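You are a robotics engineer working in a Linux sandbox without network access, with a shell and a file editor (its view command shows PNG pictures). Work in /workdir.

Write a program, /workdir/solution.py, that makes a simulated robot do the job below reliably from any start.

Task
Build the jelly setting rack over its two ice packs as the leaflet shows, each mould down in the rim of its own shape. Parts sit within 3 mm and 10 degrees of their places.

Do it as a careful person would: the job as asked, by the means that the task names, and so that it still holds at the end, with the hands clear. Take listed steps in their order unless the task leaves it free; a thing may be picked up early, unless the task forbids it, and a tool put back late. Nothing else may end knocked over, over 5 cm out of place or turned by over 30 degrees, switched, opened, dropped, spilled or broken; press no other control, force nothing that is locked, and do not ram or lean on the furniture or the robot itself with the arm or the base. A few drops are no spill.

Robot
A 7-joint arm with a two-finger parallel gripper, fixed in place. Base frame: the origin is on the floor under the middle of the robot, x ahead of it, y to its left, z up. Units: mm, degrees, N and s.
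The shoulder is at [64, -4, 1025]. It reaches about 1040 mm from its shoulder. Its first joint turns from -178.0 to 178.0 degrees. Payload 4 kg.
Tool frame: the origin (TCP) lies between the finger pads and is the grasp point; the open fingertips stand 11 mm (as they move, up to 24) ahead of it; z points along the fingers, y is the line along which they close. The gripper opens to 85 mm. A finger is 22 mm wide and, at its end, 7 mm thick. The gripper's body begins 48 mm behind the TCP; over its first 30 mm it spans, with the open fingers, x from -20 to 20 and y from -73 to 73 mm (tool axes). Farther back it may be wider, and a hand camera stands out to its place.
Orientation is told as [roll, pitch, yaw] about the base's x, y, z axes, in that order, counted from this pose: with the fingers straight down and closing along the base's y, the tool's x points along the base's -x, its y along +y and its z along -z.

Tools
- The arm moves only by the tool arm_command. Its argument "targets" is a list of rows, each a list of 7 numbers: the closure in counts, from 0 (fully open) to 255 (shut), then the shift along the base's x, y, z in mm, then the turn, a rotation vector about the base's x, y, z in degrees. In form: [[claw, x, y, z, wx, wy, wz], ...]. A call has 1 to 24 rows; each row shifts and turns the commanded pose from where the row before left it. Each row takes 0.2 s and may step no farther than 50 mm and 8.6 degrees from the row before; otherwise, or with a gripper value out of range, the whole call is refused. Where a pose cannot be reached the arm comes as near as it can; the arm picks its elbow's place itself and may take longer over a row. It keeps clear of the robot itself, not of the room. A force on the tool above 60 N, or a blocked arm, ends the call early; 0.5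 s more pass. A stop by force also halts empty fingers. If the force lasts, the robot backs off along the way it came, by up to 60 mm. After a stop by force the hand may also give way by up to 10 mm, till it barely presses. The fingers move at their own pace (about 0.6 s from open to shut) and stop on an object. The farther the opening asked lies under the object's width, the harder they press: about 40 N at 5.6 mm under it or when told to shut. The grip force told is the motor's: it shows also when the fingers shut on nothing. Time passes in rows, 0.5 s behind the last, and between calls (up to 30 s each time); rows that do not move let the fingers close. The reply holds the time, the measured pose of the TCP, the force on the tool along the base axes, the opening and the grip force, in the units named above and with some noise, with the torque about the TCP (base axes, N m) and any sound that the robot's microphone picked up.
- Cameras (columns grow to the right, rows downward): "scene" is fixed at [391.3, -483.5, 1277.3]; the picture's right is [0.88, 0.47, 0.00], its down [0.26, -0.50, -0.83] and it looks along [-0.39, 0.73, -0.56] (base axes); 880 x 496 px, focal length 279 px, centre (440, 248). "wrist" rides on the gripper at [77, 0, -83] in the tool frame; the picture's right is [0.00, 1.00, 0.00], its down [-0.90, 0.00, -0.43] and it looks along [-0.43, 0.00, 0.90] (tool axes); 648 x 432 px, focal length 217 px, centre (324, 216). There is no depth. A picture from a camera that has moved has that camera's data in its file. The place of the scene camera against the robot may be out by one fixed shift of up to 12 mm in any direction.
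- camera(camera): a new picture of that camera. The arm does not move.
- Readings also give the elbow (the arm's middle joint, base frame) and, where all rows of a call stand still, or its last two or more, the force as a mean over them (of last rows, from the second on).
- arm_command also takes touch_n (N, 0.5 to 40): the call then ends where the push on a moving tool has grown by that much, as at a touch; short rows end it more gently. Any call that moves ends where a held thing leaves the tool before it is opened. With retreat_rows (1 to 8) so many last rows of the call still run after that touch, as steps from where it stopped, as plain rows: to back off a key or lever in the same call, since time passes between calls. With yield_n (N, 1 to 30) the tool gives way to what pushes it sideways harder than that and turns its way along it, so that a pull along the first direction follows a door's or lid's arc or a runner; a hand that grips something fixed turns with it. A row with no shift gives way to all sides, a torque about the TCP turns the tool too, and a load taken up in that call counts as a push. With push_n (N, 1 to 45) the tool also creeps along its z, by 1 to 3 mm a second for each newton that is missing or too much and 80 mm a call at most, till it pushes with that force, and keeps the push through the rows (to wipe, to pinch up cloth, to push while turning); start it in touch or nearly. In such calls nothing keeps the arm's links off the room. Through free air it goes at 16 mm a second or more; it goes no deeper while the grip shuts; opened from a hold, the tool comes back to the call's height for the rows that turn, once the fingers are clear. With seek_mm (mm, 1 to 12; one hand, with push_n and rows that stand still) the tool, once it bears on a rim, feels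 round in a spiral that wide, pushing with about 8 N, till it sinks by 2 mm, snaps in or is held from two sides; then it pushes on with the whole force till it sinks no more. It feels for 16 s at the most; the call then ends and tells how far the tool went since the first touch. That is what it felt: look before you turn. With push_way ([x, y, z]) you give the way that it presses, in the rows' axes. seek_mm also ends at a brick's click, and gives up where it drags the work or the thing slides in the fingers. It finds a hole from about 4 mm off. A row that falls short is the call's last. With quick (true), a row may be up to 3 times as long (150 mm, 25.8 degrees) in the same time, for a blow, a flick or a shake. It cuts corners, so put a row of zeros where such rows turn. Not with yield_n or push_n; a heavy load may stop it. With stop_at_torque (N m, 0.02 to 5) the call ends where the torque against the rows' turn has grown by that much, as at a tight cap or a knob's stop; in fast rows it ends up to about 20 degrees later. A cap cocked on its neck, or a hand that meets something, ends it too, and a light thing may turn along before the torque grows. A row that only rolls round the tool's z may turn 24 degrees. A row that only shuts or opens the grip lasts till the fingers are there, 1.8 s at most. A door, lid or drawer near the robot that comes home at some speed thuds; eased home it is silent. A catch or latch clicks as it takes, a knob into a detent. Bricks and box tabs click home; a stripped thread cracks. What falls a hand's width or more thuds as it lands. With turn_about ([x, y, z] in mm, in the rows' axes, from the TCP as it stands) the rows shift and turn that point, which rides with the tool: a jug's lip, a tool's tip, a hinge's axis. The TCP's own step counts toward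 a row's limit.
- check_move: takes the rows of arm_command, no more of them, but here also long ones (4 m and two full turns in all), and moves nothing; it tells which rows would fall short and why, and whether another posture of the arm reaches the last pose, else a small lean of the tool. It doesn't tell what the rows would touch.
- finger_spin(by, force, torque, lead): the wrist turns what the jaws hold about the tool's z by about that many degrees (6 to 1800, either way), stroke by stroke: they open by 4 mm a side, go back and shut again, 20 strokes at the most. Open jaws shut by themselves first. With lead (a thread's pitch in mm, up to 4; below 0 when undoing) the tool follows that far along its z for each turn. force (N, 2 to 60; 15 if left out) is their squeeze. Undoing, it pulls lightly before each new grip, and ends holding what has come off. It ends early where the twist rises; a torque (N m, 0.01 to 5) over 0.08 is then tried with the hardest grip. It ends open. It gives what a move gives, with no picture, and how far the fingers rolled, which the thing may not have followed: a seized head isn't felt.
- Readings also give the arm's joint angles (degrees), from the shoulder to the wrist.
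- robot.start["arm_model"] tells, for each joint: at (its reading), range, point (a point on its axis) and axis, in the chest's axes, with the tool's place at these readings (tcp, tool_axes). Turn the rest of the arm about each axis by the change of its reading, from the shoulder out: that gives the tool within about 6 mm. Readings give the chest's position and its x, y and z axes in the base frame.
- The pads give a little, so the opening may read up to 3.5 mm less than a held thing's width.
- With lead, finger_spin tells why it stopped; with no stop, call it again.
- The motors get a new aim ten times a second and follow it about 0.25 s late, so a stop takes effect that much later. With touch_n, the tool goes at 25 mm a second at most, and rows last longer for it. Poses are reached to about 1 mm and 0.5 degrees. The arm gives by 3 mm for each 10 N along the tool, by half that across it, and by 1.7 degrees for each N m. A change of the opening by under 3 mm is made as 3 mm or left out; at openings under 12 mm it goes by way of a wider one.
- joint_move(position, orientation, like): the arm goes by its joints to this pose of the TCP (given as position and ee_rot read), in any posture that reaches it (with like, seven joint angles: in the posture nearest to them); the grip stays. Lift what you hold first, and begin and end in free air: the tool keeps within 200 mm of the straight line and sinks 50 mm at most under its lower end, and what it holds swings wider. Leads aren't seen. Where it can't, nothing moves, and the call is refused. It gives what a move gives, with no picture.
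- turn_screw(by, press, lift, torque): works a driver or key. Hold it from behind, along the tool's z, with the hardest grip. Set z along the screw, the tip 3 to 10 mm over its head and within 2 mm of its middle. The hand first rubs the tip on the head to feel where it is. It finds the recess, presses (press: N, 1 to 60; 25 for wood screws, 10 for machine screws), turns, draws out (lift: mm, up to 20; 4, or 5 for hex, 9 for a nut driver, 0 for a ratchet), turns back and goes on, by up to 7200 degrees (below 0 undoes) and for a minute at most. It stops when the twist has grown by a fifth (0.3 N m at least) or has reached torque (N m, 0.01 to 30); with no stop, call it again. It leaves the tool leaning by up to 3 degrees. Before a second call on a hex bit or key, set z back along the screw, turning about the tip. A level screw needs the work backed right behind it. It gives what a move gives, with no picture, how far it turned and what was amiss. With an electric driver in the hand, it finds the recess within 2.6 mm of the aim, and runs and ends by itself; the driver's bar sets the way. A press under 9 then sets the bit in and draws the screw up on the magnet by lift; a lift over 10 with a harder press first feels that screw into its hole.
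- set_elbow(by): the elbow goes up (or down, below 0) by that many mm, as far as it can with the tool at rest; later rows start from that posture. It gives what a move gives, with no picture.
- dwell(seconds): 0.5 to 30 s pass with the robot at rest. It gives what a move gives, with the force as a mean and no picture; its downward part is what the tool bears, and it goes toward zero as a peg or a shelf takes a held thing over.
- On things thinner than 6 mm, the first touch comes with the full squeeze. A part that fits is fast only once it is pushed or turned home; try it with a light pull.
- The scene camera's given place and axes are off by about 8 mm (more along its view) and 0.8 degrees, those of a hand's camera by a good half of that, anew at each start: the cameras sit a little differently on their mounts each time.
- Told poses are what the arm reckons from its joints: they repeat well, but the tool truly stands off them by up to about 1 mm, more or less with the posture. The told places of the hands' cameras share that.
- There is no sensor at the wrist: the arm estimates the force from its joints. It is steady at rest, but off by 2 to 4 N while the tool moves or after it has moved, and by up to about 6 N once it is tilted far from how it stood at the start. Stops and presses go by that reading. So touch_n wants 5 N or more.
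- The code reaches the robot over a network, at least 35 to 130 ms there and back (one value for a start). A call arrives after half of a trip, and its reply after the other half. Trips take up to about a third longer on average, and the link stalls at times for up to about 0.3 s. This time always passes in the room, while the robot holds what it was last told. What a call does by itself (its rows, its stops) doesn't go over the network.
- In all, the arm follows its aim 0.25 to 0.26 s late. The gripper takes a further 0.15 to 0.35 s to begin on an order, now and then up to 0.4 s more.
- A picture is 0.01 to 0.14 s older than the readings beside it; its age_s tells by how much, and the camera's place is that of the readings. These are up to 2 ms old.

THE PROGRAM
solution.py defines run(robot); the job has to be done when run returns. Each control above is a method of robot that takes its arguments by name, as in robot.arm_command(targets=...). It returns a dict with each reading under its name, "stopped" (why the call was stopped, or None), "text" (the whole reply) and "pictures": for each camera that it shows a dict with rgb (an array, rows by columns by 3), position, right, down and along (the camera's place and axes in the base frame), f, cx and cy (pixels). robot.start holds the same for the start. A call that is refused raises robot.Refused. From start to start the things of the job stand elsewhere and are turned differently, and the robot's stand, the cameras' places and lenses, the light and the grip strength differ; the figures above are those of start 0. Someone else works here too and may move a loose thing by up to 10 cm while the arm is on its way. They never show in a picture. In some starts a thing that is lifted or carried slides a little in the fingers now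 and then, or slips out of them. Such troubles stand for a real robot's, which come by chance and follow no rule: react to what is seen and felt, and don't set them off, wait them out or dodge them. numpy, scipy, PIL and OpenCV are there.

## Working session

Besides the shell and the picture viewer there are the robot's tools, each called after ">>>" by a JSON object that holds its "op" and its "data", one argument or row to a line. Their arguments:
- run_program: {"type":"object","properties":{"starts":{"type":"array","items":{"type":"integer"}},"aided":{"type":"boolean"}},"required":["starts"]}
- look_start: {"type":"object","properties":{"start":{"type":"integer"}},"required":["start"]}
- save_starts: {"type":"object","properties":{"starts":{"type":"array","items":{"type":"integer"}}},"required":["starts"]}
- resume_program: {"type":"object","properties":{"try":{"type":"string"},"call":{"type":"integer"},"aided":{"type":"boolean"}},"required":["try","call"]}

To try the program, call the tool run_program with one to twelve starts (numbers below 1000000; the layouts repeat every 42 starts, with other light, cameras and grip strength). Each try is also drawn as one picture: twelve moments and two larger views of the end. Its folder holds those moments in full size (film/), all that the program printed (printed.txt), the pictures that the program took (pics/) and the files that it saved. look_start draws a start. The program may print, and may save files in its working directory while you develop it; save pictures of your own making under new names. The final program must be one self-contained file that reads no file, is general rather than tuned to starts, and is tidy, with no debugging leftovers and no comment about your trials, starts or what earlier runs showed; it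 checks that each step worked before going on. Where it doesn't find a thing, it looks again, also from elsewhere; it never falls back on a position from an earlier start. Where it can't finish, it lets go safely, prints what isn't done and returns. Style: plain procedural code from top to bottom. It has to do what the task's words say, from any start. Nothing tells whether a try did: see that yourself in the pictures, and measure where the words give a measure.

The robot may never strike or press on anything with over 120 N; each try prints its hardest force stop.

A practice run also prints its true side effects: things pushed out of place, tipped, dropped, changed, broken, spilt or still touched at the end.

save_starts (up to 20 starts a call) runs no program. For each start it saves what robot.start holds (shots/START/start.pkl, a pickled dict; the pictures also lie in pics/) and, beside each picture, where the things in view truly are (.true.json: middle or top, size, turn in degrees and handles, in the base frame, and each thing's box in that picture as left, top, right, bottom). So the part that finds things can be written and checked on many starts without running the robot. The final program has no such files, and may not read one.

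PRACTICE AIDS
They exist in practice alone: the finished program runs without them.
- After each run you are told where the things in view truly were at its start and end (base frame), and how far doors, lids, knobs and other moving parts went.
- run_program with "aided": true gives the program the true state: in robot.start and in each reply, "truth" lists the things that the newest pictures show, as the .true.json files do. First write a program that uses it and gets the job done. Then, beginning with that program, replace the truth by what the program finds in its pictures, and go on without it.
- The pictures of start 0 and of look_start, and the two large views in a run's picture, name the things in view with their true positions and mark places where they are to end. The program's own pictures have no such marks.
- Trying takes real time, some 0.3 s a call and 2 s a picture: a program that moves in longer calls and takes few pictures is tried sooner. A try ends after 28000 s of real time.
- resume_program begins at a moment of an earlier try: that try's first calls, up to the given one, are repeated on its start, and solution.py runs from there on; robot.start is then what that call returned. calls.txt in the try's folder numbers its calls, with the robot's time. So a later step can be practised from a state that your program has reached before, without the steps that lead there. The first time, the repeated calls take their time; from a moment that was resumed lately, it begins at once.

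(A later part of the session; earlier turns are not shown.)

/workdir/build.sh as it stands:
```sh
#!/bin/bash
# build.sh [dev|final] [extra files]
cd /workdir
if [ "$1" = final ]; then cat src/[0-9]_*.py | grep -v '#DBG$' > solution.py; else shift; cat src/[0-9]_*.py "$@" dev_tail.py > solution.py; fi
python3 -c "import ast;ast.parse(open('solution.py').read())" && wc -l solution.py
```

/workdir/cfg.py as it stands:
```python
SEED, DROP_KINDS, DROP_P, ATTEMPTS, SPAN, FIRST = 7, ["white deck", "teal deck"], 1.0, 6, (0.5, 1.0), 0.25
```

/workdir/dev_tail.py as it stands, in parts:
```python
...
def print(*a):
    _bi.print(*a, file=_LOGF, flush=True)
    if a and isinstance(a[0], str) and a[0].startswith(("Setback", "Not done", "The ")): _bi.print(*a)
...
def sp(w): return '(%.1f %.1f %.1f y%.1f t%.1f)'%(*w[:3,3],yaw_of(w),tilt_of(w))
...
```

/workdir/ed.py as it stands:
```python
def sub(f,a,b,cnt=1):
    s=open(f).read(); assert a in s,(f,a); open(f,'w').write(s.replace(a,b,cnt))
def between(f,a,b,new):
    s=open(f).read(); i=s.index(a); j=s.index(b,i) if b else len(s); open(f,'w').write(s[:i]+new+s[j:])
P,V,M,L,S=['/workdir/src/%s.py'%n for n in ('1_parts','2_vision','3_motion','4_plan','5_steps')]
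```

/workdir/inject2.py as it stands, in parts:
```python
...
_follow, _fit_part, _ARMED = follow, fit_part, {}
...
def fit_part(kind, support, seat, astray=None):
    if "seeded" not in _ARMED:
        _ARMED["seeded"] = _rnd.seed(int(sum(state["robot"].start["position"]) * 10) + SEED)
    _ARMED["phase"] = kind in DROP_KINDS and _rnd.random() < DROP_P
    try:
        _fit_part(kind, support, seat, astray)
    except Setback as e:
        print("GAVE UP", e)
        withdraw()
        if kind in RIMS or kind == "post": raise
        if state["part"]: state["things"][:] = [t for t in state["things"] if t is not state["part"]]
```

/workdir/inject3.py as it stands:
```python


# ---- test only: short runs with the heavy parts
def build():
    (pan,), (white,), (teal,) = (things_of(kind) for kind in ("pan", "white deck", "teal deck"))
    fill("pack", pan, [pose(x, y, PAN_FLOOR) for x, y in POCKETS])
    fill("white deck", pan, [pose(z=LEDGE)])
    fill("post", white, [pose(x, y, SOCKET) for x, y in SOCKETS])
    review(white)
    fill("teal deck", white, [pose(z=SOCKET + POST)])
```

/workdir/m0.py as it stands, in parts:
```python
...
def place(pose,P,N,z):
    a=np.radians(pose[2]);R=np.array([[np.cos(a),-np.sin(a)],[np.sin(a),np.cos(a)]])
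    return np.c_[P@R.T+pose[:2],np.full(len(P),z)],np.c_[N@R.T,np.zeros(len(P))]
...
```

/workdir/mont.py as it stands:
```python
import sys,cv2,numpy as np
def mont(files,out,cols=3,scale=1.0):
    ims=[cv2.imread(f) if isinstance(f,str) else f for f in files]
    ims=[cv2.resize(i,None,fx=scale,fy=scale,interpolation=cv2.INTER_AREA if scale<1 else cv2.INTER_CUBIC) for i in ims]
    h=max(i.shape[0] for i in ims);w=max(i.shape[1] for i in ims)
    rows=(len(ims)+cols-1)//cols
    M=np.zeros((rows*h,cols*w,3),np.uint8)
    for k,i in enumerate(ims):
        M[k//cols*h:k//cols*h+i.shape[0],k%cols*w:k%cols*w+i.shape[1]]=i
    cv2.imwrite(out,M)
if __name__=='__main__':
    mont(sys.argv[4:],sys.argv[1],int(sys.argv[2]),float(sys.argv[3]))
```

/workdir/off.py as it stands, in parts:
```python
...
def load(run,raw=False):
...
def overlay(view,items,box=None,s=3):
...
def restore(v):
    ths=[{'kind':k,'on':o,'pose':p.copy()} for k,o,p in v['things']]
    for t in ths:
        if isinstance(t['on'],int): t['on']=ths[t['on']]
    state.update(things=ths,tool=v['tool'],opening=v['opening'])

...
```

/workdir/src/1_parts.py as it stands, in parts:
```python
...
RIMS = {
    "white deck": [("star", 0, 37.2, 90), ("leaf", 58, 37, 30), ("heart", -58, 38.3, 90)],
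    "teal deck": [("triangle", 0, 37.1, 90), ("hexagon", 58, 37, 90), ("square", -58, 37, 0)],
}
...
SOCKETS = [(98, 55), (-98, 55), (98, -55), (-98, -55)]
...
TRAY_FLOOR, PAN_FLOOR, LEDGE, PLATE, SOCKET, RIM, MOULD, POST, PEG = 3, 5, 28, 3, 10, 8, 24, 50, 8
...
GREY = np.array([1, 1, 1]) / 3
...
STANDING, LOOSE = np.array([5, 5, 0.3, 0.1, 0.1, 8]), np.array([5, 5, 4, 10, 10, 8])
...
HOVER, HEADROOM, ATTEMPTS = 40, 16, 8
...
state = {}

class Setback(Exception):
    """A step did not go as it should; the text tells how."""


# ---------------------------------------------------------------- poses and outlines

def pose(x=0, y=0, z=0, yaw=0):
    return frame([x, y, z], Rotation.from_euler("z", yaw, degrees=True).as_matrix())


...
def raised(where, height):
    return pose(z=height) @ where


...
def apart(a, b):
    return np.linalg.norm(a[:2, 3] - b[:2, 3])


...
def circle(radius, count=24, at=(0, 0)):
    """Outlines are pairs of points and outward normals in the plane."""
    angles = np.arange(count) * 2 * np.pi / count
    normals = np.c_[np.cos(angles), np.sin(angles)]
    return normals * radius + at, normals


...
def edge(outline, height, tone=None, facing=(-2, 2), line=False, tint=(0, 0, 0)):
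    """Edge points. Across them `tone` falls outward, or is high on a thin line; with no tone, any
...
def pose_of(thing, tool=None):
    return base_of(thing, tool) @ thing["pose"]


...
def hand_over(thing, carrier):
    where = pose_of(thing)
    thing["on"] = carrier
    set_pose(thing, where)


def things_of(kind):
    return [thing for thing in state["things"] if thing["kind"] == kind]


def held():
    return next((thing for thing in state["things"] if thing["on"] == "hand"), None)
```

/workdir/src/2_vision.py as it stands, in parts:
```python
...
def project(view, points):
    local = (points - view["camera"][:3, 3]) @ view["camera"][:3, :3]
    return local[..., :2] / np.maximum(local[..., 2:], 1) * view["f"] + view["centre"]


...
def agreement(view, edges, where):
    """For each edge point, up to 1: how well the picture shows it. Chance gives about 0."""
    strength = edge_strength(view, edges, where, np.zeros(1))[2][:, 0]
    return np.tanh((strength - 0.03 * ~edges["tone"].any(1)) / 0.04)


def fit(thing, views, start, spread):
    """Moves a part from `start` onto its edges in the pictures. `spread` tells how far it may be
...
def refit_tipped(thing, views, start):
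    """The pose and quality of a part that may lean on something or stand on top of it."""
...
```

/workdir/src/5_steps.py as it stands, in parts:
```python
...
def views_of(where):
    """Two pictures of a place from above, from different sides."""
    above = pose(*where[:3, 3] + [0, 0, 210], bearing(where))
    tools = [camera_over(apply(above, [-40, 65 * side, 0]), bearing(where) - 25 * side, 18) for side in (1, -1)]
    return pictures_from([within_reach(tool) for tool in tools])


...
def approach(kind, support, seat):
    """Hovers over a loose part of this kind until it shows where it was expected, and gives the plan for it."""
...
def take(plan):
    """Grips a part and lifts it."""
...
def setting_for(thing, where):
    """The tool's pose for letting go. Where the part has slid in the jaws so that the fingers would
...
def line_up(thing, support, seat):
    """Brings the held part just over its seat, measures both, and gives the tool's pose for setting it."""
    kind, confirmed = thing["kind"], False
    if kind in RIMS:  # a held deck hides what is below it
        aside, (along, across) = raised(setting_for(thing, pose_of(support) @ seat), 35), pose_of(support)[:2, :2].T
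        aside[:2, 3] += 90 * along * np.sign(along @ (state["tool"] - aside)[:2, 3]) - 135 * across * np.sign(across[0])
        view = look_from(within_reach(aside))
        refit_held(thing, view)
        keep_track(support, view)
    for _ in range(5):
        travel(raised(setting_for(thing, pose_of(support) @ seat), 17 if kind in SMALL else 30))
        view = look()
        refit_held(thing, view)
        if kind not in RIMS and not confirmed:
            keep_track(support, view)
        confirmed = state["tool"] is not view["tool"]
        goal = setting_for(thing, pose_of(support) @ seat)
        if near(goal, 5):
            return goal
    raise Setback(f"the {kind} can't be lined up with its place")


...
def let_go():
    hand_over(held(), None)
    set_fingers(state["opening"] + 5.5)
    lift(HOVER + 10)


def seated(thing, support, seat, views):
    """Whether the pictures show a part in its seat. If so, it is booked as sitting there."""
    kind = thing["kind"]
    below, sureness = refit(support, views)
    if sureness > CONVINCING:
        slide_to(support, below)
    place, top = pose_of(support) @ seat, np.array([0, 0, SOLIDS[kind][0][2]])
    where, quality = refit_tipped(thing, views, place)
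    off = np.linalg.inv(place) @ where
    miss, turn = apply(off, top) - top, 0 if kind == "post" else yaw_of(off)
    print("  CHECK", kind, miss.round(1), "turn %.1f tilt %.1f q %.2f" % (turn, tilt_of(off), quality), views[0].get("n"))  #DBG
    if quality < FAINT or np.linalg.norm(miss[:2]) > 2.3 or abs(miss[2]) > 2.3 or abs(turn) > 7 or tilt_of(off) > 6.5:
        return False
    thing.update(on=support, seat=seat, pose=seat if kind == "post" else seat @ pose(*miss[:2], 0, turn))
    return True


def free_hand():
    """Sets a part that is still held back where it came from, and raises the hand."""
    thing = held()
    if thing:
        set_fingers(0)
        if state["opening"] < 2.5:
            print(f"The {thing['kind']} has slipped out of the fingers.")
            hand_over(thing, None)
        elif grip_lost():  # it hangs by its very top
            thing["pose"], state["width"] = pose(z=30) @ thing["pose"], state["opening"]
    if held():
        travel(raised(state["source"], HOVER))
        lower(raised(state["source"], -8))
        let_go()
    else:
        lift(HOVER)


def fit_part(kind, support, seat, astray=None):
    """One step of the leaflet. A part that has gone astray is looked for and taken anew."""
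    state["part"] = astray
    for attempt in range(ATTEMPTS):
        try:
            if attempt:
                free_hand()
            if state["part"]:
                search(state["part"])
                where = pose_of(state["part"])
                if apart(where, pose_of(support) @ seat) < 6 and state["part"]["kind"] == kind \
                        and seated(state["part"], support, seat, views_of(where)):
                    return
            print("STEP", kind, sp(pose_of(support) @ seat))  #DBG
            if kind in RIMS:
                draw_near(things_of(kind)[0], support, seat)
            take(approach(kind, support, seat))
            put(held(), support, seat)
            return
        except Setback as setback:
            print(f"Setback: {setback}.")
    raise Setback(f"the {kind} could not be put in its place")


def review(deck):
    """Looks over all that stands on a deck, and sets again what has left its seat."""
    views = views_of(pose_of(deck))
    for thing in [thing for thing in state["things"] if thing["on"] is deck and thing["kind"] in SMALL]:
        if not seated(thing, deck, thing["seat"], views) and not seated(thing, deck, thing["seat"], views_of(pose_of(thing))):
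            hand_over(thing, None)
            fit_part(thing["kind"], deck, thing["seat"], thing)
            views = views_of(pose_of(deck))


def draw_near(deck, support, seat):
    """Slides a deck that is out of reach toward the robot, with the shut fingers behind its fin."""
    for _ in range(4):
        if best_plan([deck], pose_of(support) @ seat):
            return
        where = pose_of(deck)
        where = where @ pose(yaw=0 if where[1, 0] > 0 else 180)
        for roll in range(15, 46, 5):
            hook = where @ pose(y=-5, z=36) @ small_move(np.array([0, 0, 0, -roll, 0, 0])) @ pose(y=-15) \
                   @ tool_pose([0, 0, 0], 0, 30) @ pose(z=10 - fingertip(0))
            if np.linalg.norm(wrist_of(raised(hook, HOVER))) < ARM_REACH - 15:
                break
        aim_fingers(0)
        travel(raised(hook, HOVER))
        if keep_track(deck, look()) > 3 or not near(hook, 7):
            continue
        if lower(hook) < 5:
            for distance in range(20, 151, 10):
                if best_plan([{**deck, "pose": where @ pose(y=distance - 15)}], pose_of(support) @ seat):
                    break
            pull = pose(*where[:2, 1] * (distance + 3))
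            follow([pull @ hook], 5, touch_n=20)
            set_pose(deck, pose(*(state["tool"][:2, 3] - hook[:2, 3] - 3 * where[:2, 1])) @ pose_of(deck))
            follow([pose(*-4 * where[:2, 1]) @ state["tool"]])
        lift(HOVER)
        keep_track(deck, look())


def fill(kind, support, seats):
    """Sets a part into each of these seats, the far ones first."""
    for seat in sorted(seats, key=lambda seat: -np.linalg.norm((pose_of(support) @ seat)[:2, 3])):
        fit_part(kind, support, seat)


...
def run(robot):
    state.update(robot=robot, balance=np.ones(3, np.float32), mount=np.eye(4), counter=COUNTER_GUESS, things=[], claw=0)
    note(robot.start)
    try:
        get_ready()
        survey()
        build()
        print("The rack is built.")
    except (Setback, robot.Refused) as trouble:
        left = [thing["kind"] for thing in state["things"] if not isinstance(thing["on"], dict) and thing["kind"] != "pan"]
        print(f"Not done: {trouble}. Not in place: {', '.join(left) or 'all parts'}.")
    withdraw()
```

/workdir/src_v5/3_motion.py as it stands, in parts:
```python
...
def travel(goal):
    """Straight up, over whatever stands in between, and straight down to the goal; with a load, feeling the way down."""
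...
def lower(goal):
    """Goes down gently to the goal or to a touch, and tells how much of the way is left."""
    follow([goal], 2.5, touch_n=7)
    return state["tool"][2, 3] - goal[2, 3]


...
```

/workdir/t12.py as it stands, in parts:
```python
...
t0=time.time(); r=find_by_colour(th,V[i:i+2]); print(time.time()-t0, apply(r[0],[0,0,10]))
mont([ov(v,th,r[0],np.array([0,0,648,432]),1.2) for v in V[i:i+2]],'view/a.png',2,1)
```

View /workdir/runs/020_start92/film.png

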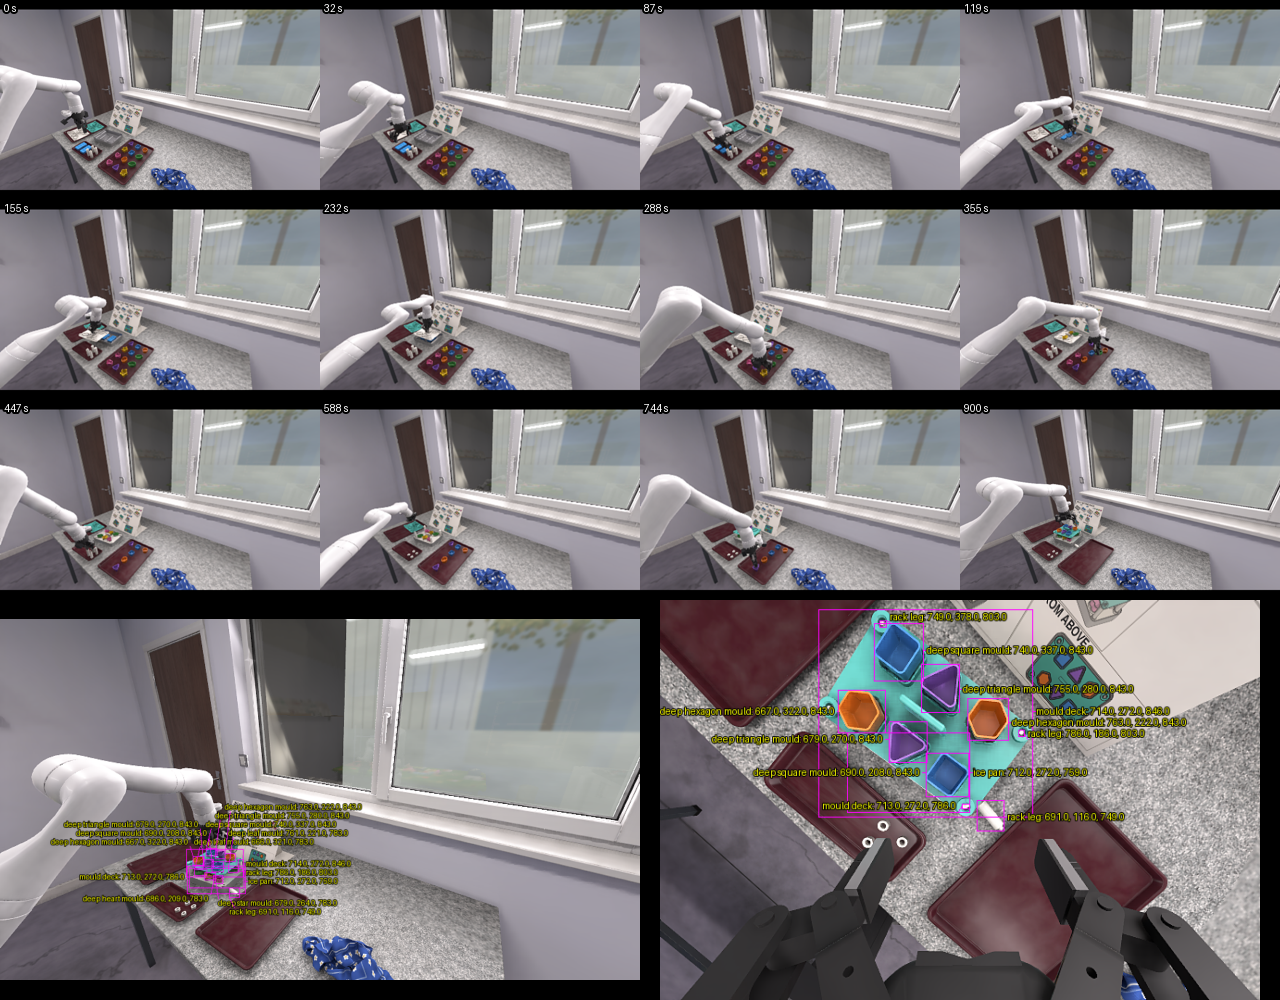

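```bash
cd /workdir; cat > e1.py <<'E'
from ed import *
sub(P,'''class Setback(Exception):
    """A step did not go as it should; the text tells how."""
''','''class Setback(Exception):
    """A step did not go as it should and may be tried again; the text tells how."""


class Failure(Exception):
    """The job can't be finished; the text tells why."""
''')
sub(S,'''            print("STEP", kind, sp(pose_of(support) @ seat))  #DBG
''','''                if kind in RIMS:
                    uncover(state["part"], support)
            print("STEP", kind, sp(pose_of(support) @ seat))  #DBG
''')
sub(S,'raise Setback(f"the {kind} could not be put in its place")','raise Failure(f"the {kind} could not be put in its place")')
between(S,'def review(deck)','def draw_near','''def review(support):
    """Looks over the small parts that stand on a deck or in the pan, and sets again what has left its seat."""
    views = views_of(pose_of(support))
    for thing in [thing for thing in state["things"] if thing["on"] is support and thing["kind"] not in RIMS]:
        seat = thing["seat"]
        if not seated(thing, support, seat, views) and not seated(thing, support, seat, views_of(pose_of(thing))):
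            print(f"A {thing['kind']} has left its place.")
            hand_over(thing, None)
            fit_part(thing["kind"], support, seat, thing)
            views = views_of(pose_of(support))


def uncover(deck, support):
    """Takes a deck that has gone astray off the rack, back to the decks' tray, and mends what it has upset."""
    if apart(pose_of(deck), pose_of(support)) < apart(pose_of(deck), state["parking"]):
        take(approach(deck["kind"], {"on": None, "pose": state["parking"]}, pose()))
        set_down(setting_for(deck, state["parking"]))
    review(support)
    state["part"] = deck


''')
sub(S,'''    if held():
        travel(raised(state["source"], HOVER))
        lower(raised(state["source"], -8))
        let_go()
    else:
''','''    if held():
        set_down(state["source"])
    else:
''')
sub(S,'''def seated(''','''def set_down(tool):
    """Feels its way down to about this pose of the tool and lets go there."""
    travel(raised(tool, HOVER))
    lower(raised(tool, -8))
    let_go()


def seated(''')
sub(S,'''    fill("pack", pan,''','''    state["parking"] = pose_of(white)
    fill("pack", pan,''')
sub(S,'except (Setback, robot.Refused) as trouble','except (Setback, Failure, robot.Refused) as trouble')
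s=open('inject2.py').read().replace('except Setback as e','except Failure as e').replace('''    _ARMED["phase"] = kind in DROP_KINDS''','''    _ARMED["phase"] = astray is None and kind in DROP_KINDS''')
open('inject2.py','w').write(s)
s=open('inject3.py').read().replace('    fill("pack"','    state["parking"] = pose_of(white)\n    fill("pack"')
open('inject3.py','w').write(s)
E
python3 e1.py; echo 'SEED, DROP_KINDS, DROP_P, ATTEMPTS, SPAN, FIRST = 7, ["white deck", "teal deck"], 1.0, 6, (0.5, 1.0), 0.25' > cfg.py; ./build.sh dev cfg.py inject2.py
```

```text
1471 solution.py
```

>>> {"op": "run_program", "data": {
  "starts": [92,94,97,98,99,100],
  "aided": true
}}

```text
start 92: the program ran to its end; ended at 965 s after 535 calls; force stops 0; side effects: none; picture: runs/021_start92/film.png
truly, at the start (base frame, mm): ice pan middle [712.0, 272.0, 759.0], turned -79.0 degrees; flat ice pack middle [516.0, 369.0, 753.0], turned -85.0 degrees; flat ice pack middle [522.0, 294.0, 753.0], turned -85.0 degrees; mould deck middle [587.0, 612.0, 761.0], turned -93.0 degrees; deep heart mould middle [623.0, 13.0, 755.0], turned -86.0 degrees; deep heart mould middle [548.0, 8.0, 755.0], turned -86.0 degrees; deep star mould middle [559.0, -142.0, 755.0], turned -86.0 degrees; deep star mould middle [699.0, 18.0, 755.0], turned -86.0 degrees; deep leaf mould middle [707.0, -132.0, 755.0], turned -86.0 degrees; deep leaf mould middle [632.0, -137.0, 755.0], turned -86.0 degrees; mould deck middle [743.0, 604.0, 761.0], turned -93.0 degrees; deep square mould middle [777.0, -52.0, 755.0], turned -86.0 degrees; deep square mould middle [702.0, -57.0, 755.0], turned -86.0 degrees; deep triangle mould middle [557.0, -66.0, 755.0], turned -86.0 degrees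; deep triangle mould middle [776.0, 24.0, 755.0], turned -86.0 degrees; deep hexagon mould middle [627.0, -62.0, 755.0], turned -86.0 degrees
truly, at the end (base frame, mm): ice pan middle [712.0, 272.0, 759.0], turned -79.0 degrees; mould deck middle [712.0, 272.0, 786.0], turned -79.0 degrees; deep heart mould middle [687.0, 208.0, 783.0], turned 101.0 degrees; deep heart mould middle [738.0, 337.0, 783.0], turned -78.0 degrees; deep star mould middle [677.0, 264.0, 783.0], turned -115.0 degrees; deep star mould middle [750.0, 278.0, 783.0], turned -152.0 degrees; deep leaf mould middle [665.0, 322.0, 783.0], turned -79.0 degrees; deep leaf mould middle [761.0, 223.0, 783.0], turned -78.0 degrees; mould deck middle [588.0, 611.0, 761.0], turned -93.0 degrees; deep square mould middle [777.0, -52.0, 755.0], turned -86.0 degrees; deep square mould middle [702.0, -57.0, 755.0], turned -86.0 degrees; deep triangle mould middle [557.0, -66.0, 755.0], turned -86.0 degrees; deep triangle mould middle [776.0, 23.0, 755.0], turned -86.0 degrees; deep hexagon mould middle [627.0, -62.0, 755.0], turned -86.0 degrees; deep hexagon mould middle [782.0, -127.0, 755.0], turned -86.0 degrees; rack leg middle [790.0, 402.0, 749.0], turned 79.0 degrees
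Setback: the hand was stopped on its way.
The white deck has slipped out of the fingers.
Setback: the white deck has slipped.
The white deck has slipped out of the fingers.
Setback: the hand was stopped on its way.
The teal deck has slipped out of the fingers.
Setback: no grip suits the post.
Setback: no grip suits the post.
Setback: no grip suits the post.
Setback: no grip suits the post.
Setback: no grip suits the post.
Setback: no grip suits the post.
Not done: the post could not be put in its place. Not in place: teal deck, square, square, triangle, triangle, hexagon, hexagon, lying post.

start 94: the program ran to its end; ended at 887 s after 534 calls; force stops 0; side effects: none; picture: runs/021_start94/film.png
truly, at the start (base frame, mm): ice pan middle [576.0, 311.0, 759.0], turned -98.0 degrees; flat ice pack middle [388.0, 413.0, 753.0], turned -94.0 degrees; flat ice pack middle [383.0, 337.0, 753.0], turned -94.0 degrees; mould deck middle [430.0, 651.0, 761.0], turned -84.0 degrees; deep heart mould middle [469.0, 106.0, 755.0], turned -91.0 degrees; deep heart mould middle [394.0, 108.0, 755.0], turned -91.0 degrees; deep star mould middle [390.0, -43.0, 755.0], turned -91.0 degrees; deep star mould middle [544.0, 104.0, 755.0], turned -91.0 degrees; deep leaf mould middle [538.0, -46.0, 755.0], turned -91.0 degrees; deep leaf mould middle [463.0, -44.0, 755.0], turned -91.0 degrees; mould deck middle [585.0, 668.0, 761.0], turned -84.0 degrees; deep square mould middle [615.0, 27.0, 755.0], turned -91.0 degrees; deep square mould middle [540.0, 29.0, 755.0], turned -91.0 degrees; deep triangle mould middle [395.0, 33.0, 755.0], turned -91.0 degrees; deep triangle mould middle [622.0, 102.0, 755.0], turned -91.0 degrees; deep hexagon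 mould middle [465.0, 31.0, 755.0], turned -91.0 degrees
truly, at the end (base frame, mm): ice pan middle [576.0, 311.0, 759.0], turned -98.0 degrees; mould deck middle [576.0, 311.0, 786.0], turned -98.0 degrees; deep heart mould middle [532.0, 258.0, 783.0], turned 82.0 degrees; deep leaf mould middle [605.0, 249.0, 783.0], turned -97.0 degrees; mould deck middle [576.0, 310.0, 846.0], turned -98.0 degrees; deep square mould middle [532.0, 257.0, 843.0], turned -98.0 degrees; deep square mould middle [621.0, 363.0, 843.0], turned -97.0 degrees; deep triangle mould middle [542.0, 319.0, 843.0], turned -38.0 degrees; deep triangle mould middle [619.0, 305.0, 843.0], turned -97.0 degrees; deep hexagon mould middle [547.0, 372.0, 843.0], turned -98.0 degrees; deep hexagon mould middle [606.0, 248.0, 843.0], turned -97.0 degrees; rack leg middle [509.0, 221.0, 803.0], turned -102.0 degrees; rack leg middle [644.0, 401.0, 803.0], turned -101.0 degrees; rack leg middle [618.0, 207.0, 803.0], turned -102.0 degrees; rack leg middle [535.0, 415.0, 803.0], turned -101.0 degrees; shapes tray middle [503.0, 30.0, 748.0], turned -91.0 degrees
Setback: the hand was stopped on its way.
The white deck has slipped out of the fingers.
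Setback: the hand was stopped on its way.
The teal deck has slipped out of the fingers.
The rack is built.

start 97: the program ran to its end; ended at 1043 s after 614 calls; force stops 0; side effects: none; picture: runs/021_start97/film.png
truly, at the start (base frame, mm): ice pan middle [627.0, 175.0, 759.0], turned -77.0 degrees; flat ice pack middle [439.0, 261.0, 753.0], turned -87.0 degrees; flat ice pack middle [443.0, 185.0, 753.0], turned -87.0 degrees; mould deck middle [459.0, 505.0, 761.0], turned -93.0 degrees; deep heart mould middle [521.0, -91.0, 755.0], turned -89.0 degrees; deep heart mould middle [446.0, -92.0, 755.0], turned -89.0 degrees; deep star mould middle [450.0, -242.0, 755.0], turned -89.0 degrees; deep star mould middle [596.0, -89.0, 755.0], turned -89.0 degrees; deep leaf mould middle [598.0, -239.0, 755.0], turned -89.0 degrees; deep leaf mould middle [523.0, -241.0, 755.0], turned -89.0 degrees; mould deck middle [614.0, 496.0, 761.0], turned -93.0 degrees; deep square mould middle [671.0, -162.0, 755.0], turned -89.0 degrees; deep square mould middle [596.0, -164.0, 755.0], turned -89.0 degrees; deep triangle mould middle [451.0, -167.0, 755.0], turned -89.0 degrees; deep triangle mould middle [674.0, -87.0, 755.0], turned -89.0 degrees; deep hexagon mould middle [521.0, -166.0, 755.0], turned -89.0 degrees
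truly, at the end (base frame, mm): ice pan middle [627.0, 175.0, 759.0], turned -77.0 degrees; mould deck middle [627.0, 175.0, 786.0], turned -77.0 degrees; deep heart mould middle [603.0, 110.0, 783.0], turned 108.0 degrees; deep star mould middle [594.0, 168.0, 783.0], turned -40.0 degrees; deep leaf mould middle [578.0, 222.0, 783.0], turned -77.0 degrees; deep leaf mould middle [677.0, 127.0, 783.0], turned -76.0 degrees; mould deck middle [627.0, 174.0, 846.0], turned -77.0 degrees; deep square mould middle [606.0, 110.0, 843.0], turned -77.0 degrees; deep square mould middle [650.0, 240.0, 843.0], turned -76.0 degrees; deep triangle mould middle [594.0, 171.0, 843.0], turned -17.0 degrees; deep triangle mould middle [668.0, 184.0, 843.0], turned -78.0 degrees; deep hexagon mould middle [677.0, 127.0, 843.0], turned -77.0 degrees; deep hexagon mould middle [579.0, 222.0, 843.0], turned -77.0 degrees; rack leg middle [704.0, 91.0, 803.0], turned -74.0 degrees; rack leg middle [569.0, 277.0, 787.0], turned -33.0 degrees; rack leg middle [658.0, 283.0, 803.0], turned -104.0 degrees
Setback: the hand was stopped on its way.
The white deck has slipped out of the fingers.
Setback: the white deck has slipped.
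The white deck has slipped out of the fingers.
Setback: the hand was stopped on its way.
The teal deck has slipped out of the fingers.
The rack is built.

start 98: the program ran to its end; ended at 835 s after 463 calls; force stops 0; side effects: none; picture: runs/021_start98/film.png
truly, at the start (base frame, mm): ice pan middle [622.0, 235.0, 759.0], turned -109.0 degrees; flat ice pack middle [423.0, 310.0, 753.0], turned -89.0 degrees; flat ice pack middle [425.0, 234.0, 753.0], turned -89.0 degrees; mould deck middle [488.0, 565.0, 761.0], turned -90.0 degrees; deep heart mould middle [528.0, -17.0, 755.0], turned -94.0 degrees; deep heart mould middle [453.0, -12.0, 755.0], turned -94.0 degrees; deep star mould middle [443.0, -162.0, 755.0], turned -94.0 degrees; deep star mould middle [603.0, -23.0, 755.0], turned -94.0 degrees; deep leaf mould middle [591.0, -172.0, 755.0], turned -94.0 degrees; deep leaf mould middle [516.0, -167.0, 755.0], turned -94.0 degrees; mould deck middle [644.0, 565.0, 761.0], turned -90.0 degrees; deep square mould middle [671.0, -102.0, 755.0], turned -94.0 degrees; deep square mould middle [596.0, -97.0, 755.0], turned -94.0 degrees; deep triangle mould middle [451.0, -87.0, 755.0], turned -94.0 degrees; deep triangle mould middle [680.0, -28.0, 755.0], turned -94.0 degrees; deep hexagon mould middle [521.0, -92.0, 755.0], turned -94.0 degrees
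truly, at the end (base frame, mm): ice pan middle [622.0, 235.0, 759.0], turned -109.0 degrees; mould deck middle [622.0, 235.0, 786.0], turned -109.0 degrees; deep heart mould middle [677.0, 277.0, 783.0], turned -109.0 degrees; deep heart mould middle [569.0, 193.0, 783.0], turned 70.0 degrees; deep star mould middle [590.0, 247.0, 783.0], turned -72.0 degrees; deep star mould middle [660.0, 223.0, 783.0], turned -109.0 degrees; deep leaf mould middle [639.0, 168.0, 783.0], turned -109.0 degrees; deep leaf mould middle [608.0, 301.0, 783.0], turned -111.0 degrees; mould deck middle [488.0, 565.0, 761.0], turned -90.0 degrees; deep square mould middle [671.0, -102.0, 755.0], turned -94.0 degrees; deep square mould middle [596.0, -97.0, 755.0], turned -94.0 degrees; deep triangle mould middle [451.0, -87.0, 755.0], turned -94.0 degrees; deep triangle mould middle [680.0, -28.0, 755.0], turned -94.0 degrees; deep hexagon mould middle [521.0, -92.0, 755.0], turned -94.0 degrees; deep hexagon mould middle [666.0, -177.0, 755.0], turned -94.0 degrees; rack leg middle [643.0, 124.0, 803.0], turned -78.0 degrees
Setback: the hand was stopped on its way.
The white deck has slipped out of the fingers.
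Setback: the hand was stopped on its way.
The teal deck has slipped out of the fingers.
Setback: no grip suits the post.
Setback: no grip suits the post.
Setback: no grip suits the post.
Setback: no grip suits the post.
Setback: no grip suits the post.
Setback: no grip suits the post.
Not done: the post could not be put in its place. Not in place: teal deck, square, square, triangle, triangle, hexagon, hexagon, lying post.

start 99: the program ran to its end; ended at 1123 s after 515 calls; force stops 0; side effects: none; picture: runs/021_start99/film.png
truly, at the start (base frame, mm): ice pan middle [622.0, 215.0, 759.0], turned -105.0 degrees; flat ice pack middle [410.0, 317.0, 753.0], turned -84.0 degrees; flat ice pack middle [418.0, 242.0, 753.0], turned -84.0 degrees; mould deck middle [472.0, 548.0, 761.0], turned -91.0 degrees; deep heart mould middle [535.0, 2.0, 755.0], turned -92.0 degrees; deep heart mould middle [460.0, 4.0, 755.0], turned -92.0 degrees; deep star mould middle [456.0, -146.0, 755.0], turned -92.0 degrees; deep star mould middle [610.0, -1.0, 755.0], turned -92.0 degrees; deep leaf mould middle [604.0, -151.0, 755.0], turned -92.0 degrees; deep leaf mould middle [529.0, -148.0, 755.0], turned -92.0 degrees; mould deck middle [628.0, 546.0, 761.0], turned -91.0 degrees; deep square mould middle [681.0, -78.0, 755.0], turned -92.0 degrees; deep square mould middle [606.0, -76.0, 755.0], turned -92.0 degrees; deep triangle mould middle [461.0, -71.0, 755.0], turned -92.0 degrees; deep triangle mould middle [688.0, -3.0, 755.0], turned -92.0 degrees; deep hexagon mould middle [531.0, -73.0, 755.0], turned -92.0 degrees
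truly, at the end (base frame, mm): ice pan middle [622.0, 215.0, 759.0], turned -105.0 degrees; mould deck middle [622.0, 216.0, 786.0], turned -104.0 degrees; deep heart mould middle [673.0, 263.0, 783.0], turned -104.0 degrees; deep heart mould middle [572.0, 168.0, 783.0], turned 77.0 degrees; deep star mould middle [660.0, 205.0, 783.0], turned -105.0 degrees; deep leaf mould middle [644.0, 150.0, 783.0], turned -104.0 degrees; mould deck middle [549.0, 296.0, 793.0], turned -107.0 degrees; deep square mould middle [681.0, -78.0, 755.0], turned -92.0 degrees; deep square mould middle [606.0, -76.0, 755.0], turned -92.0 degrees; deep triangle mould middle [461.0, -71.0, 755.0], turned -92.0 degrees; deep triangle mould middle [688.0, -3.0, 755.0], turned -92.0 degrees; deep hexagon mould middle [531.0, -73.0, 755.0], turned -92.0 degrees; deep hexagon mould middle [679.0, -153.0, 755.0], turned -92.0 degrees; rack leg middle [700.0, 298.0, 803.0], turned -98.0 degrees; rack leg middle [545.0, 134.0, 803.0], turned -98.0 degrees; rack leg middle [651.0, 107.0, 803.0], turned -98.0 degrees
Setback: the hand was stopped on its way.
The white deck has slipped out of the fingers.
Setback: the hand was stopped on its way.
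The teal deck has slipped out of the fingers.
Setback: the teal deck can't be found.
Setback: the teal deck can't be found.
Setback: the teal deck can't be found.
Setback: the teal deck can't be found.
Setback: the teal deck can't be found.
Not done: the teal deck could not be put in its place. Not in place: teal deck, square, square, triangle, triangle, hexagon, hexagon.

start 100: the program ran to its end; ended at 883 s after 547 calls; force stops 0; side effects: none; picture: runs/021_start100/film.png
truly, at the start (base frame, mm): ice pan middle [691.0, 180.0, 759.0], turned -84.0 degrees; flat ice pack middle [508.0, 259.0, 753.0], turned -87.0 degrees; flat ice pack middle [512.0, 183.0, 753.0], turned -87.0 degrees; mould deck middle [572.0, 465.0, 761.0], turned -90.0 degrees; deep heart mould middle [616.0, -91.0, 755.0], turned -85.0 degrees; deep heart mould middle [542.0, -97.0, 755.0], turned -85.0 degrees; deep star mould middle [555.0, -246.0, 755.0], turned -85.0 degrees; deep star mould middle [691.0, -84.0, 755.0], turned -85.0 degrees; deep leaf mould middle [702.0, -234.0, 755.0], turned -85.0 degrees; deep leaf mould middle [628.0, -240.0, 755.0], turned -85.0 degrees; mould deck middle [728.0, 464.0, 761.0], turned -90.0 degrees; deep square mould middle [771.0, -153.0, 755.0], turned -85.0 degrees; deep square mould middle [696.0, -159.0, 755.0], turned -85.0 degrees; deep triangle mould middle [551.0, -171.0, 755.0], turned -85.0 degrees; deep triangle mould middle [769.0, -78.0, 755.0], turned -85.0 degrees; deep hexagon mould middle [621.0, -165.0, 755.0], turned -85.0 degrees
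truly, at the end (base frame, mm): ice pan middle [691.0, 180.0, 759.0], turned -84.0 degrees; mould deck middle [692.0, 180.0, 786.0], turned -83.0 degrees; deep heart mould middle [661.0, 117.0, 783.0], turned 97.0 degrees; deep heart mould middle [723.0, 242.0, 783.0], turned -85.0 degrees; deep star mould middle [656.0, 176.0, 783.0], turned -46.0 degrees; deep leaf mould middle [648.0, 233.0, 783.0], turned -84.0 degrees; mould deck middle [692.0, 179.0, 846.0], turned -83.0 degrees; deep square mould middle [722.0, 241.0, 843.0], turned -83.0 degrees; deep square mould middle [663.0, 117.0, 843.0], turned -83.0 degrees; deep triangle mould middle [658.0, 179.0, 843.0], turned -23.0 degrees; deep triangle mould middle [734.0, 184.0, 843.0], turned -83.0 degrees; deep hexagon mould middle [736.0, 126.0, 843.0], turned -83.0 degrees; deep hexagon mould middle [649.0, 232.0, 843.0], turned -83.0 degrees; rack leg middle [735.0, 283.0, 803.0], turned -82.0 degrees; rack leg middle [758.0, 88.0, 803.0], turned -81.0 degrees; rack leg middle [579.0, 262.0, 759.0], turned -82.0 degrees
Setback: the hand was stopped on its way.
The white deck has slipped out of the fingers.
Setback: the hand was stopped on its way.
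The teal deck has slipped out of the fingers.
The rack is built.
```

```bash
cd /workdir; for s in 97 100 92 98 99; do echo == $s; awk '/STEP teal/{f=1} f' runs/021_start$s/log.txt | grep -E "INJECTED|LANDED|SEARCH|GAVE|Setback|CHECK (teal|post)|left its|STEP (post|teal)|by colour" | sed -E 's/ +/ /g' | cut -c1-120 | head -16; done; echo; grep -h "CHECK post" runs/01[5-6]*/log.txt | awk '{print $(NF-1)}' | sort -n | awk '{a[NR]=$1} END{print NR, a[1],a[2],a[3],a[5],a[10],a[int(NR/2)]}'
```

```text
== 97
STEP teal deck (627.5 174.6 827.9 y103.4 t0.0)
INJECTED teal deck (602.1 184.4 866.6 y102.8 t0.4)
Setback: the hand was stopped on its way.
 by colour teal deck [507. 170. 752.] (504.0 173.0 772.5 y-67.0 t19.4) 0.64
 SEARCH teal deck (503.8 173.2 772.8 y113.1 t19.6) q 0.64
LANDED teal deck [602. 184. 867.] [([627.0, 175.0, 786.0], 0), ([497.0, 172.0, 789.0], 20)]
 CHECK post [-2.3 0.5 -2.3] turn 0.0 tilt 5.3 q 0.44 87
 CHECK post [ 0.5 -0.7 1.5] turn 0.0 tilt 15.3 q 0.45 89
A post has left its place.
 SEARCH lying post (604.3 9.1 743.9 y95.7 t0.0) q 0.92
STEP post (596.5 66.8 777.9 y103.2 t0.0)
 CHECK post [0.3 0. 1. ] turn 0.0 tilt 3.2 q 0.58 97
 CHECK post [ 0.2 -0.1 -0.6] turn 0.0 tilt 3.7 q 0.52 99
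 CHECK post [-0.2 2.3 3.5] turn 0.0 tilt 2.6 q 0.79 99
 CHECK post [ 0.3 -0.1 0.3] turn 0.0 tilt 0.1 q 0.73 101
 CHECK post [-0.5 0.8 1.8] turn 0.0 tilt 0.0 q 0.74 99
== 100
STEP teal deck (692.0 179.5 828.4 y96.6 t0.0)
INJECTED teal deck (692.4 179.1 864.3 y96.6 t0.4)
Setback: the hand was stopped on its way.
 SEARCH teal deck (638.3 198.0 796.2 y102.3 t9.6) q 0.86
LANDED teal deck [692. 179. 864.] [([692.0, 180.0, 786.0], 0), ([635.0, 198.0, 814.0], 10)]
 CHECK post [-0. 1. 0.7] turn 0.0 tilt 0.0 q 0.85 78
 CHECK post [0. 0.7 0.8] turn 0.0 tilt 1.5 q 0.86 78
 CHECK post [ 0.7 -0.9 -1.1] turn 0.0 tilt 3.7 q 0.35 78
 CHECK post [ 0.2 -0.2 0.5] turn 0.0 tilt 0.2 q 0.83 78
STEP teal deck (691.9 179.5 828.4 y96.7 t0.0)
 CHECK teal deck [-0.4 -0.3 0.1] turn 0.1 tilt 0.1 q 0.85 83
== 92
STEP teal deck (713.4 271.8 828.0 y101.1 t0.0)
INJECTED teal deck (713.4 271.5 864.6 y100.9 t0.3)
Setback: the hand was stopped on its way.
 SEARCH teal deck (679.2 286.4 800.9 y102.7 t7.5) q 0.84
LANDED teal deck [713. 271. 865.] [([712.0, 272.0, 786.0], 0), ([675.0, 286.0, 818.0], 7)]
 CHECK post [-1. -0.1 0.7] turn 0.0 tilt 0.0 q 0.42 92
 CHECK post [0. 0.7 0.7] turn 0.0 tilt 0.9 q 0.78 92
 CHECK post [-0.5 -0. 0.4] turn 0.0 tilt 0.1 q 0.79 92
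 CHECK post [-1.4 4.1 5. ] turn 0.0 tilt 0.0 q 0.36 92
 CHECK post [-0.4 -0.1 9.8] turn 0.0 tilt 2.5 q 0.41 94
A post has left its place.
 SEARCH lying post (792.2 401.7 741.9 y168.6 t0.0) q 0.88
STEP post (748.3 378.5 778.0 y101.2 t0.0)
Setback: no grip suits the post.
 SEARCH lying post (792.4 401.7 741.1 y168.5 t0.0) q 0.87
STEP post (748.3 378.5 778.0 y101.2 t0.0)
== 98
STEP teal deck (623.5 234.0 827.9 y70.8 t0.0)
INJECTED teal deck (590.7 276.9 864.5 y70.6 t0.1)
Setback: the hand was stopped on its way.
 by colour teal deck [560. 351. 597.] (554.1 353.4 603.4 y-111.7 t87.7) 0.14
 SEARCH teal deck (549.6 312.2 780.3 y67.3 t20.1) q 0.80
LANDED teal deck [591. 277. 864.] [([622.0, 235.0, 786.0], 0), ([543.0, 316.0, 797.0], 20)]
 CHECK post [0.3 0. 0.6] turn 0.0 tilt 0.0 q 0.78 77
 CHECK post [ 1. -1.8 -2. ] turn 0.0 tilt 0.0 q 0.69 77
 CHECK post [-0.2 0.4 2.8] turn 0.0 tilt 12.9 q 0.49 77
 CHECK post [1. 0.3 7.3] turn 0.0 tilt 2.4 q 0.40 79
A post has left its place.
 SEARCH lying post (642.5 327.8 790.0 y165.2 t35.3) q 0.71
STEP post (604.1 344.8 777.9 y70.7 t0.0)
Setback: no grip suits the post.
 SEARCH lying post (643.0 327.5 789.1 y165.3 t34.4) q 0.71
STEP post (604.1 344.8 777.9 y70.7 t0.0)
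== 99
STEP teal deck (622.1 215.5 828.6 y75.7 t0.0)
INJECTED teal deck (586.9 256.3 866.0 y75.7 t0.2)
Setback: the hand was stopped on its way.
 by colour teal deck [578. 338. 603.] (558.2 339.7 581.3 y-106.1 t87.6) 0.01
LANDED teal deck [587. 256. 866.] [([622.0, 216.0, 786.0], 0), ([549.0, 296.0, 793.0], 35)]
Setback: the teal deck can't be found.
 by colour teal deck [577. 338. 606.] (582.5 354.0 605.3 y-104.1 t70.8) -0.07
Setback: the teal deck can't be found.
 by colour teal deck [578. 338. 612.] (589.9 349.1 600.9 y68.6 t65.7) -0.09
Setback: the teal deck can't be found.
 by colour teal deck [577. 339. 608.] (589.1 348.9 598.8 y-109.7 t64.6) 0.00
Setback: the teal deck can't be found.
 by colour teal deck [578. 340. 598.] (586.8 336.1 591.8 y-117.0 t70.3) -0.03
Setback: the teal deck can't be found.
GAVE UP the teal deck could not be put in its place

153 0.55 0.56 0.59 0.60 0.63 0.77
```

```bash
cd /workdir; cat > t13.py <<'E'
from off import *
ims=[]
for run,i in [a.split(',') for a in sys.argv[1:]]:
    V=load(run); i=int(i); restore(V[i]); white=things_of('white deck')[0]
    out=[]
    for at in SOCKETS:
        e=edge(circle(4.5,14,at),SOCKET-1,-GREY); w=pose_of(white)
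        post={'kind':'post','on':None,'pose':w@pose(*at,SOCKET)}
        keep=[t for t in state['things']]; state['things']=[t for t in keep if t['kind']!='post']
        a=[agreement(v,e,w).mean() for v in V[i:i+2]]
        state['things']=[t for t in keep if t['kind']!='post' or apart(pose_of(t),post['pose'])>8]
        q=fit(post,V[i:i+2],post['pose'],STANDING)[1]; q2=refit_tipped(post,V[i:i+2],post['pose'])[1]
        state['things']=keep
        out.append('hole %.2f %.2f q %.2f %.2f'%(*a,q,q2))
    print(run,i,' | '.join(out))
    c=project(V[i],pose_of(white)[:3,3]).astype(int); x0=np.clip(c[0]-180,0,288); y0=np.clip(c[1]-130,0,182)
    ims.append(overlay(V[i],[],(x0,y0,x0+360,y0+250),2))
mont(ims,'view/a.png',2,1)
E
python3 t13.py 021_start97,99 021_start100,78 021_start92,92 021_start98,77
```

```text
021_start97 99 hole 0.34 -0.25 q 0.42 0.53 | hole 0.72 0.07 q 0.77 0.77 | hole -0.05 0.00 q 0.63 0.79 | hole -0.30 0.01 q 0.73 0.74
021_start100 78 hole 1.00 0.55 q 0.28 0.35 | hole 0.28 -0.31 q 0.83 0.83 | hole -0.28 0.00 q 0.85 0.85 | hole 0.46 -0.13 q 0.81 0.86
021_start92 92 hole 1.00 0.69 q 0.33 0.44 | hole 0.48 -0.01 q 0.79 0.79 | hole 1.00 0.00 q 0.29 0.40 | hole 0.24 -0.27 q 0.75 0.78
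021_start98 77 hole 1.00 0.68 q 0.28 0.49 | hole 0.10 -0.08 q 0.77 0.77 | hole -0.41 0.00 q 0.70 0.69 | hole 0.26 0.14 q 0.78 0.78
```

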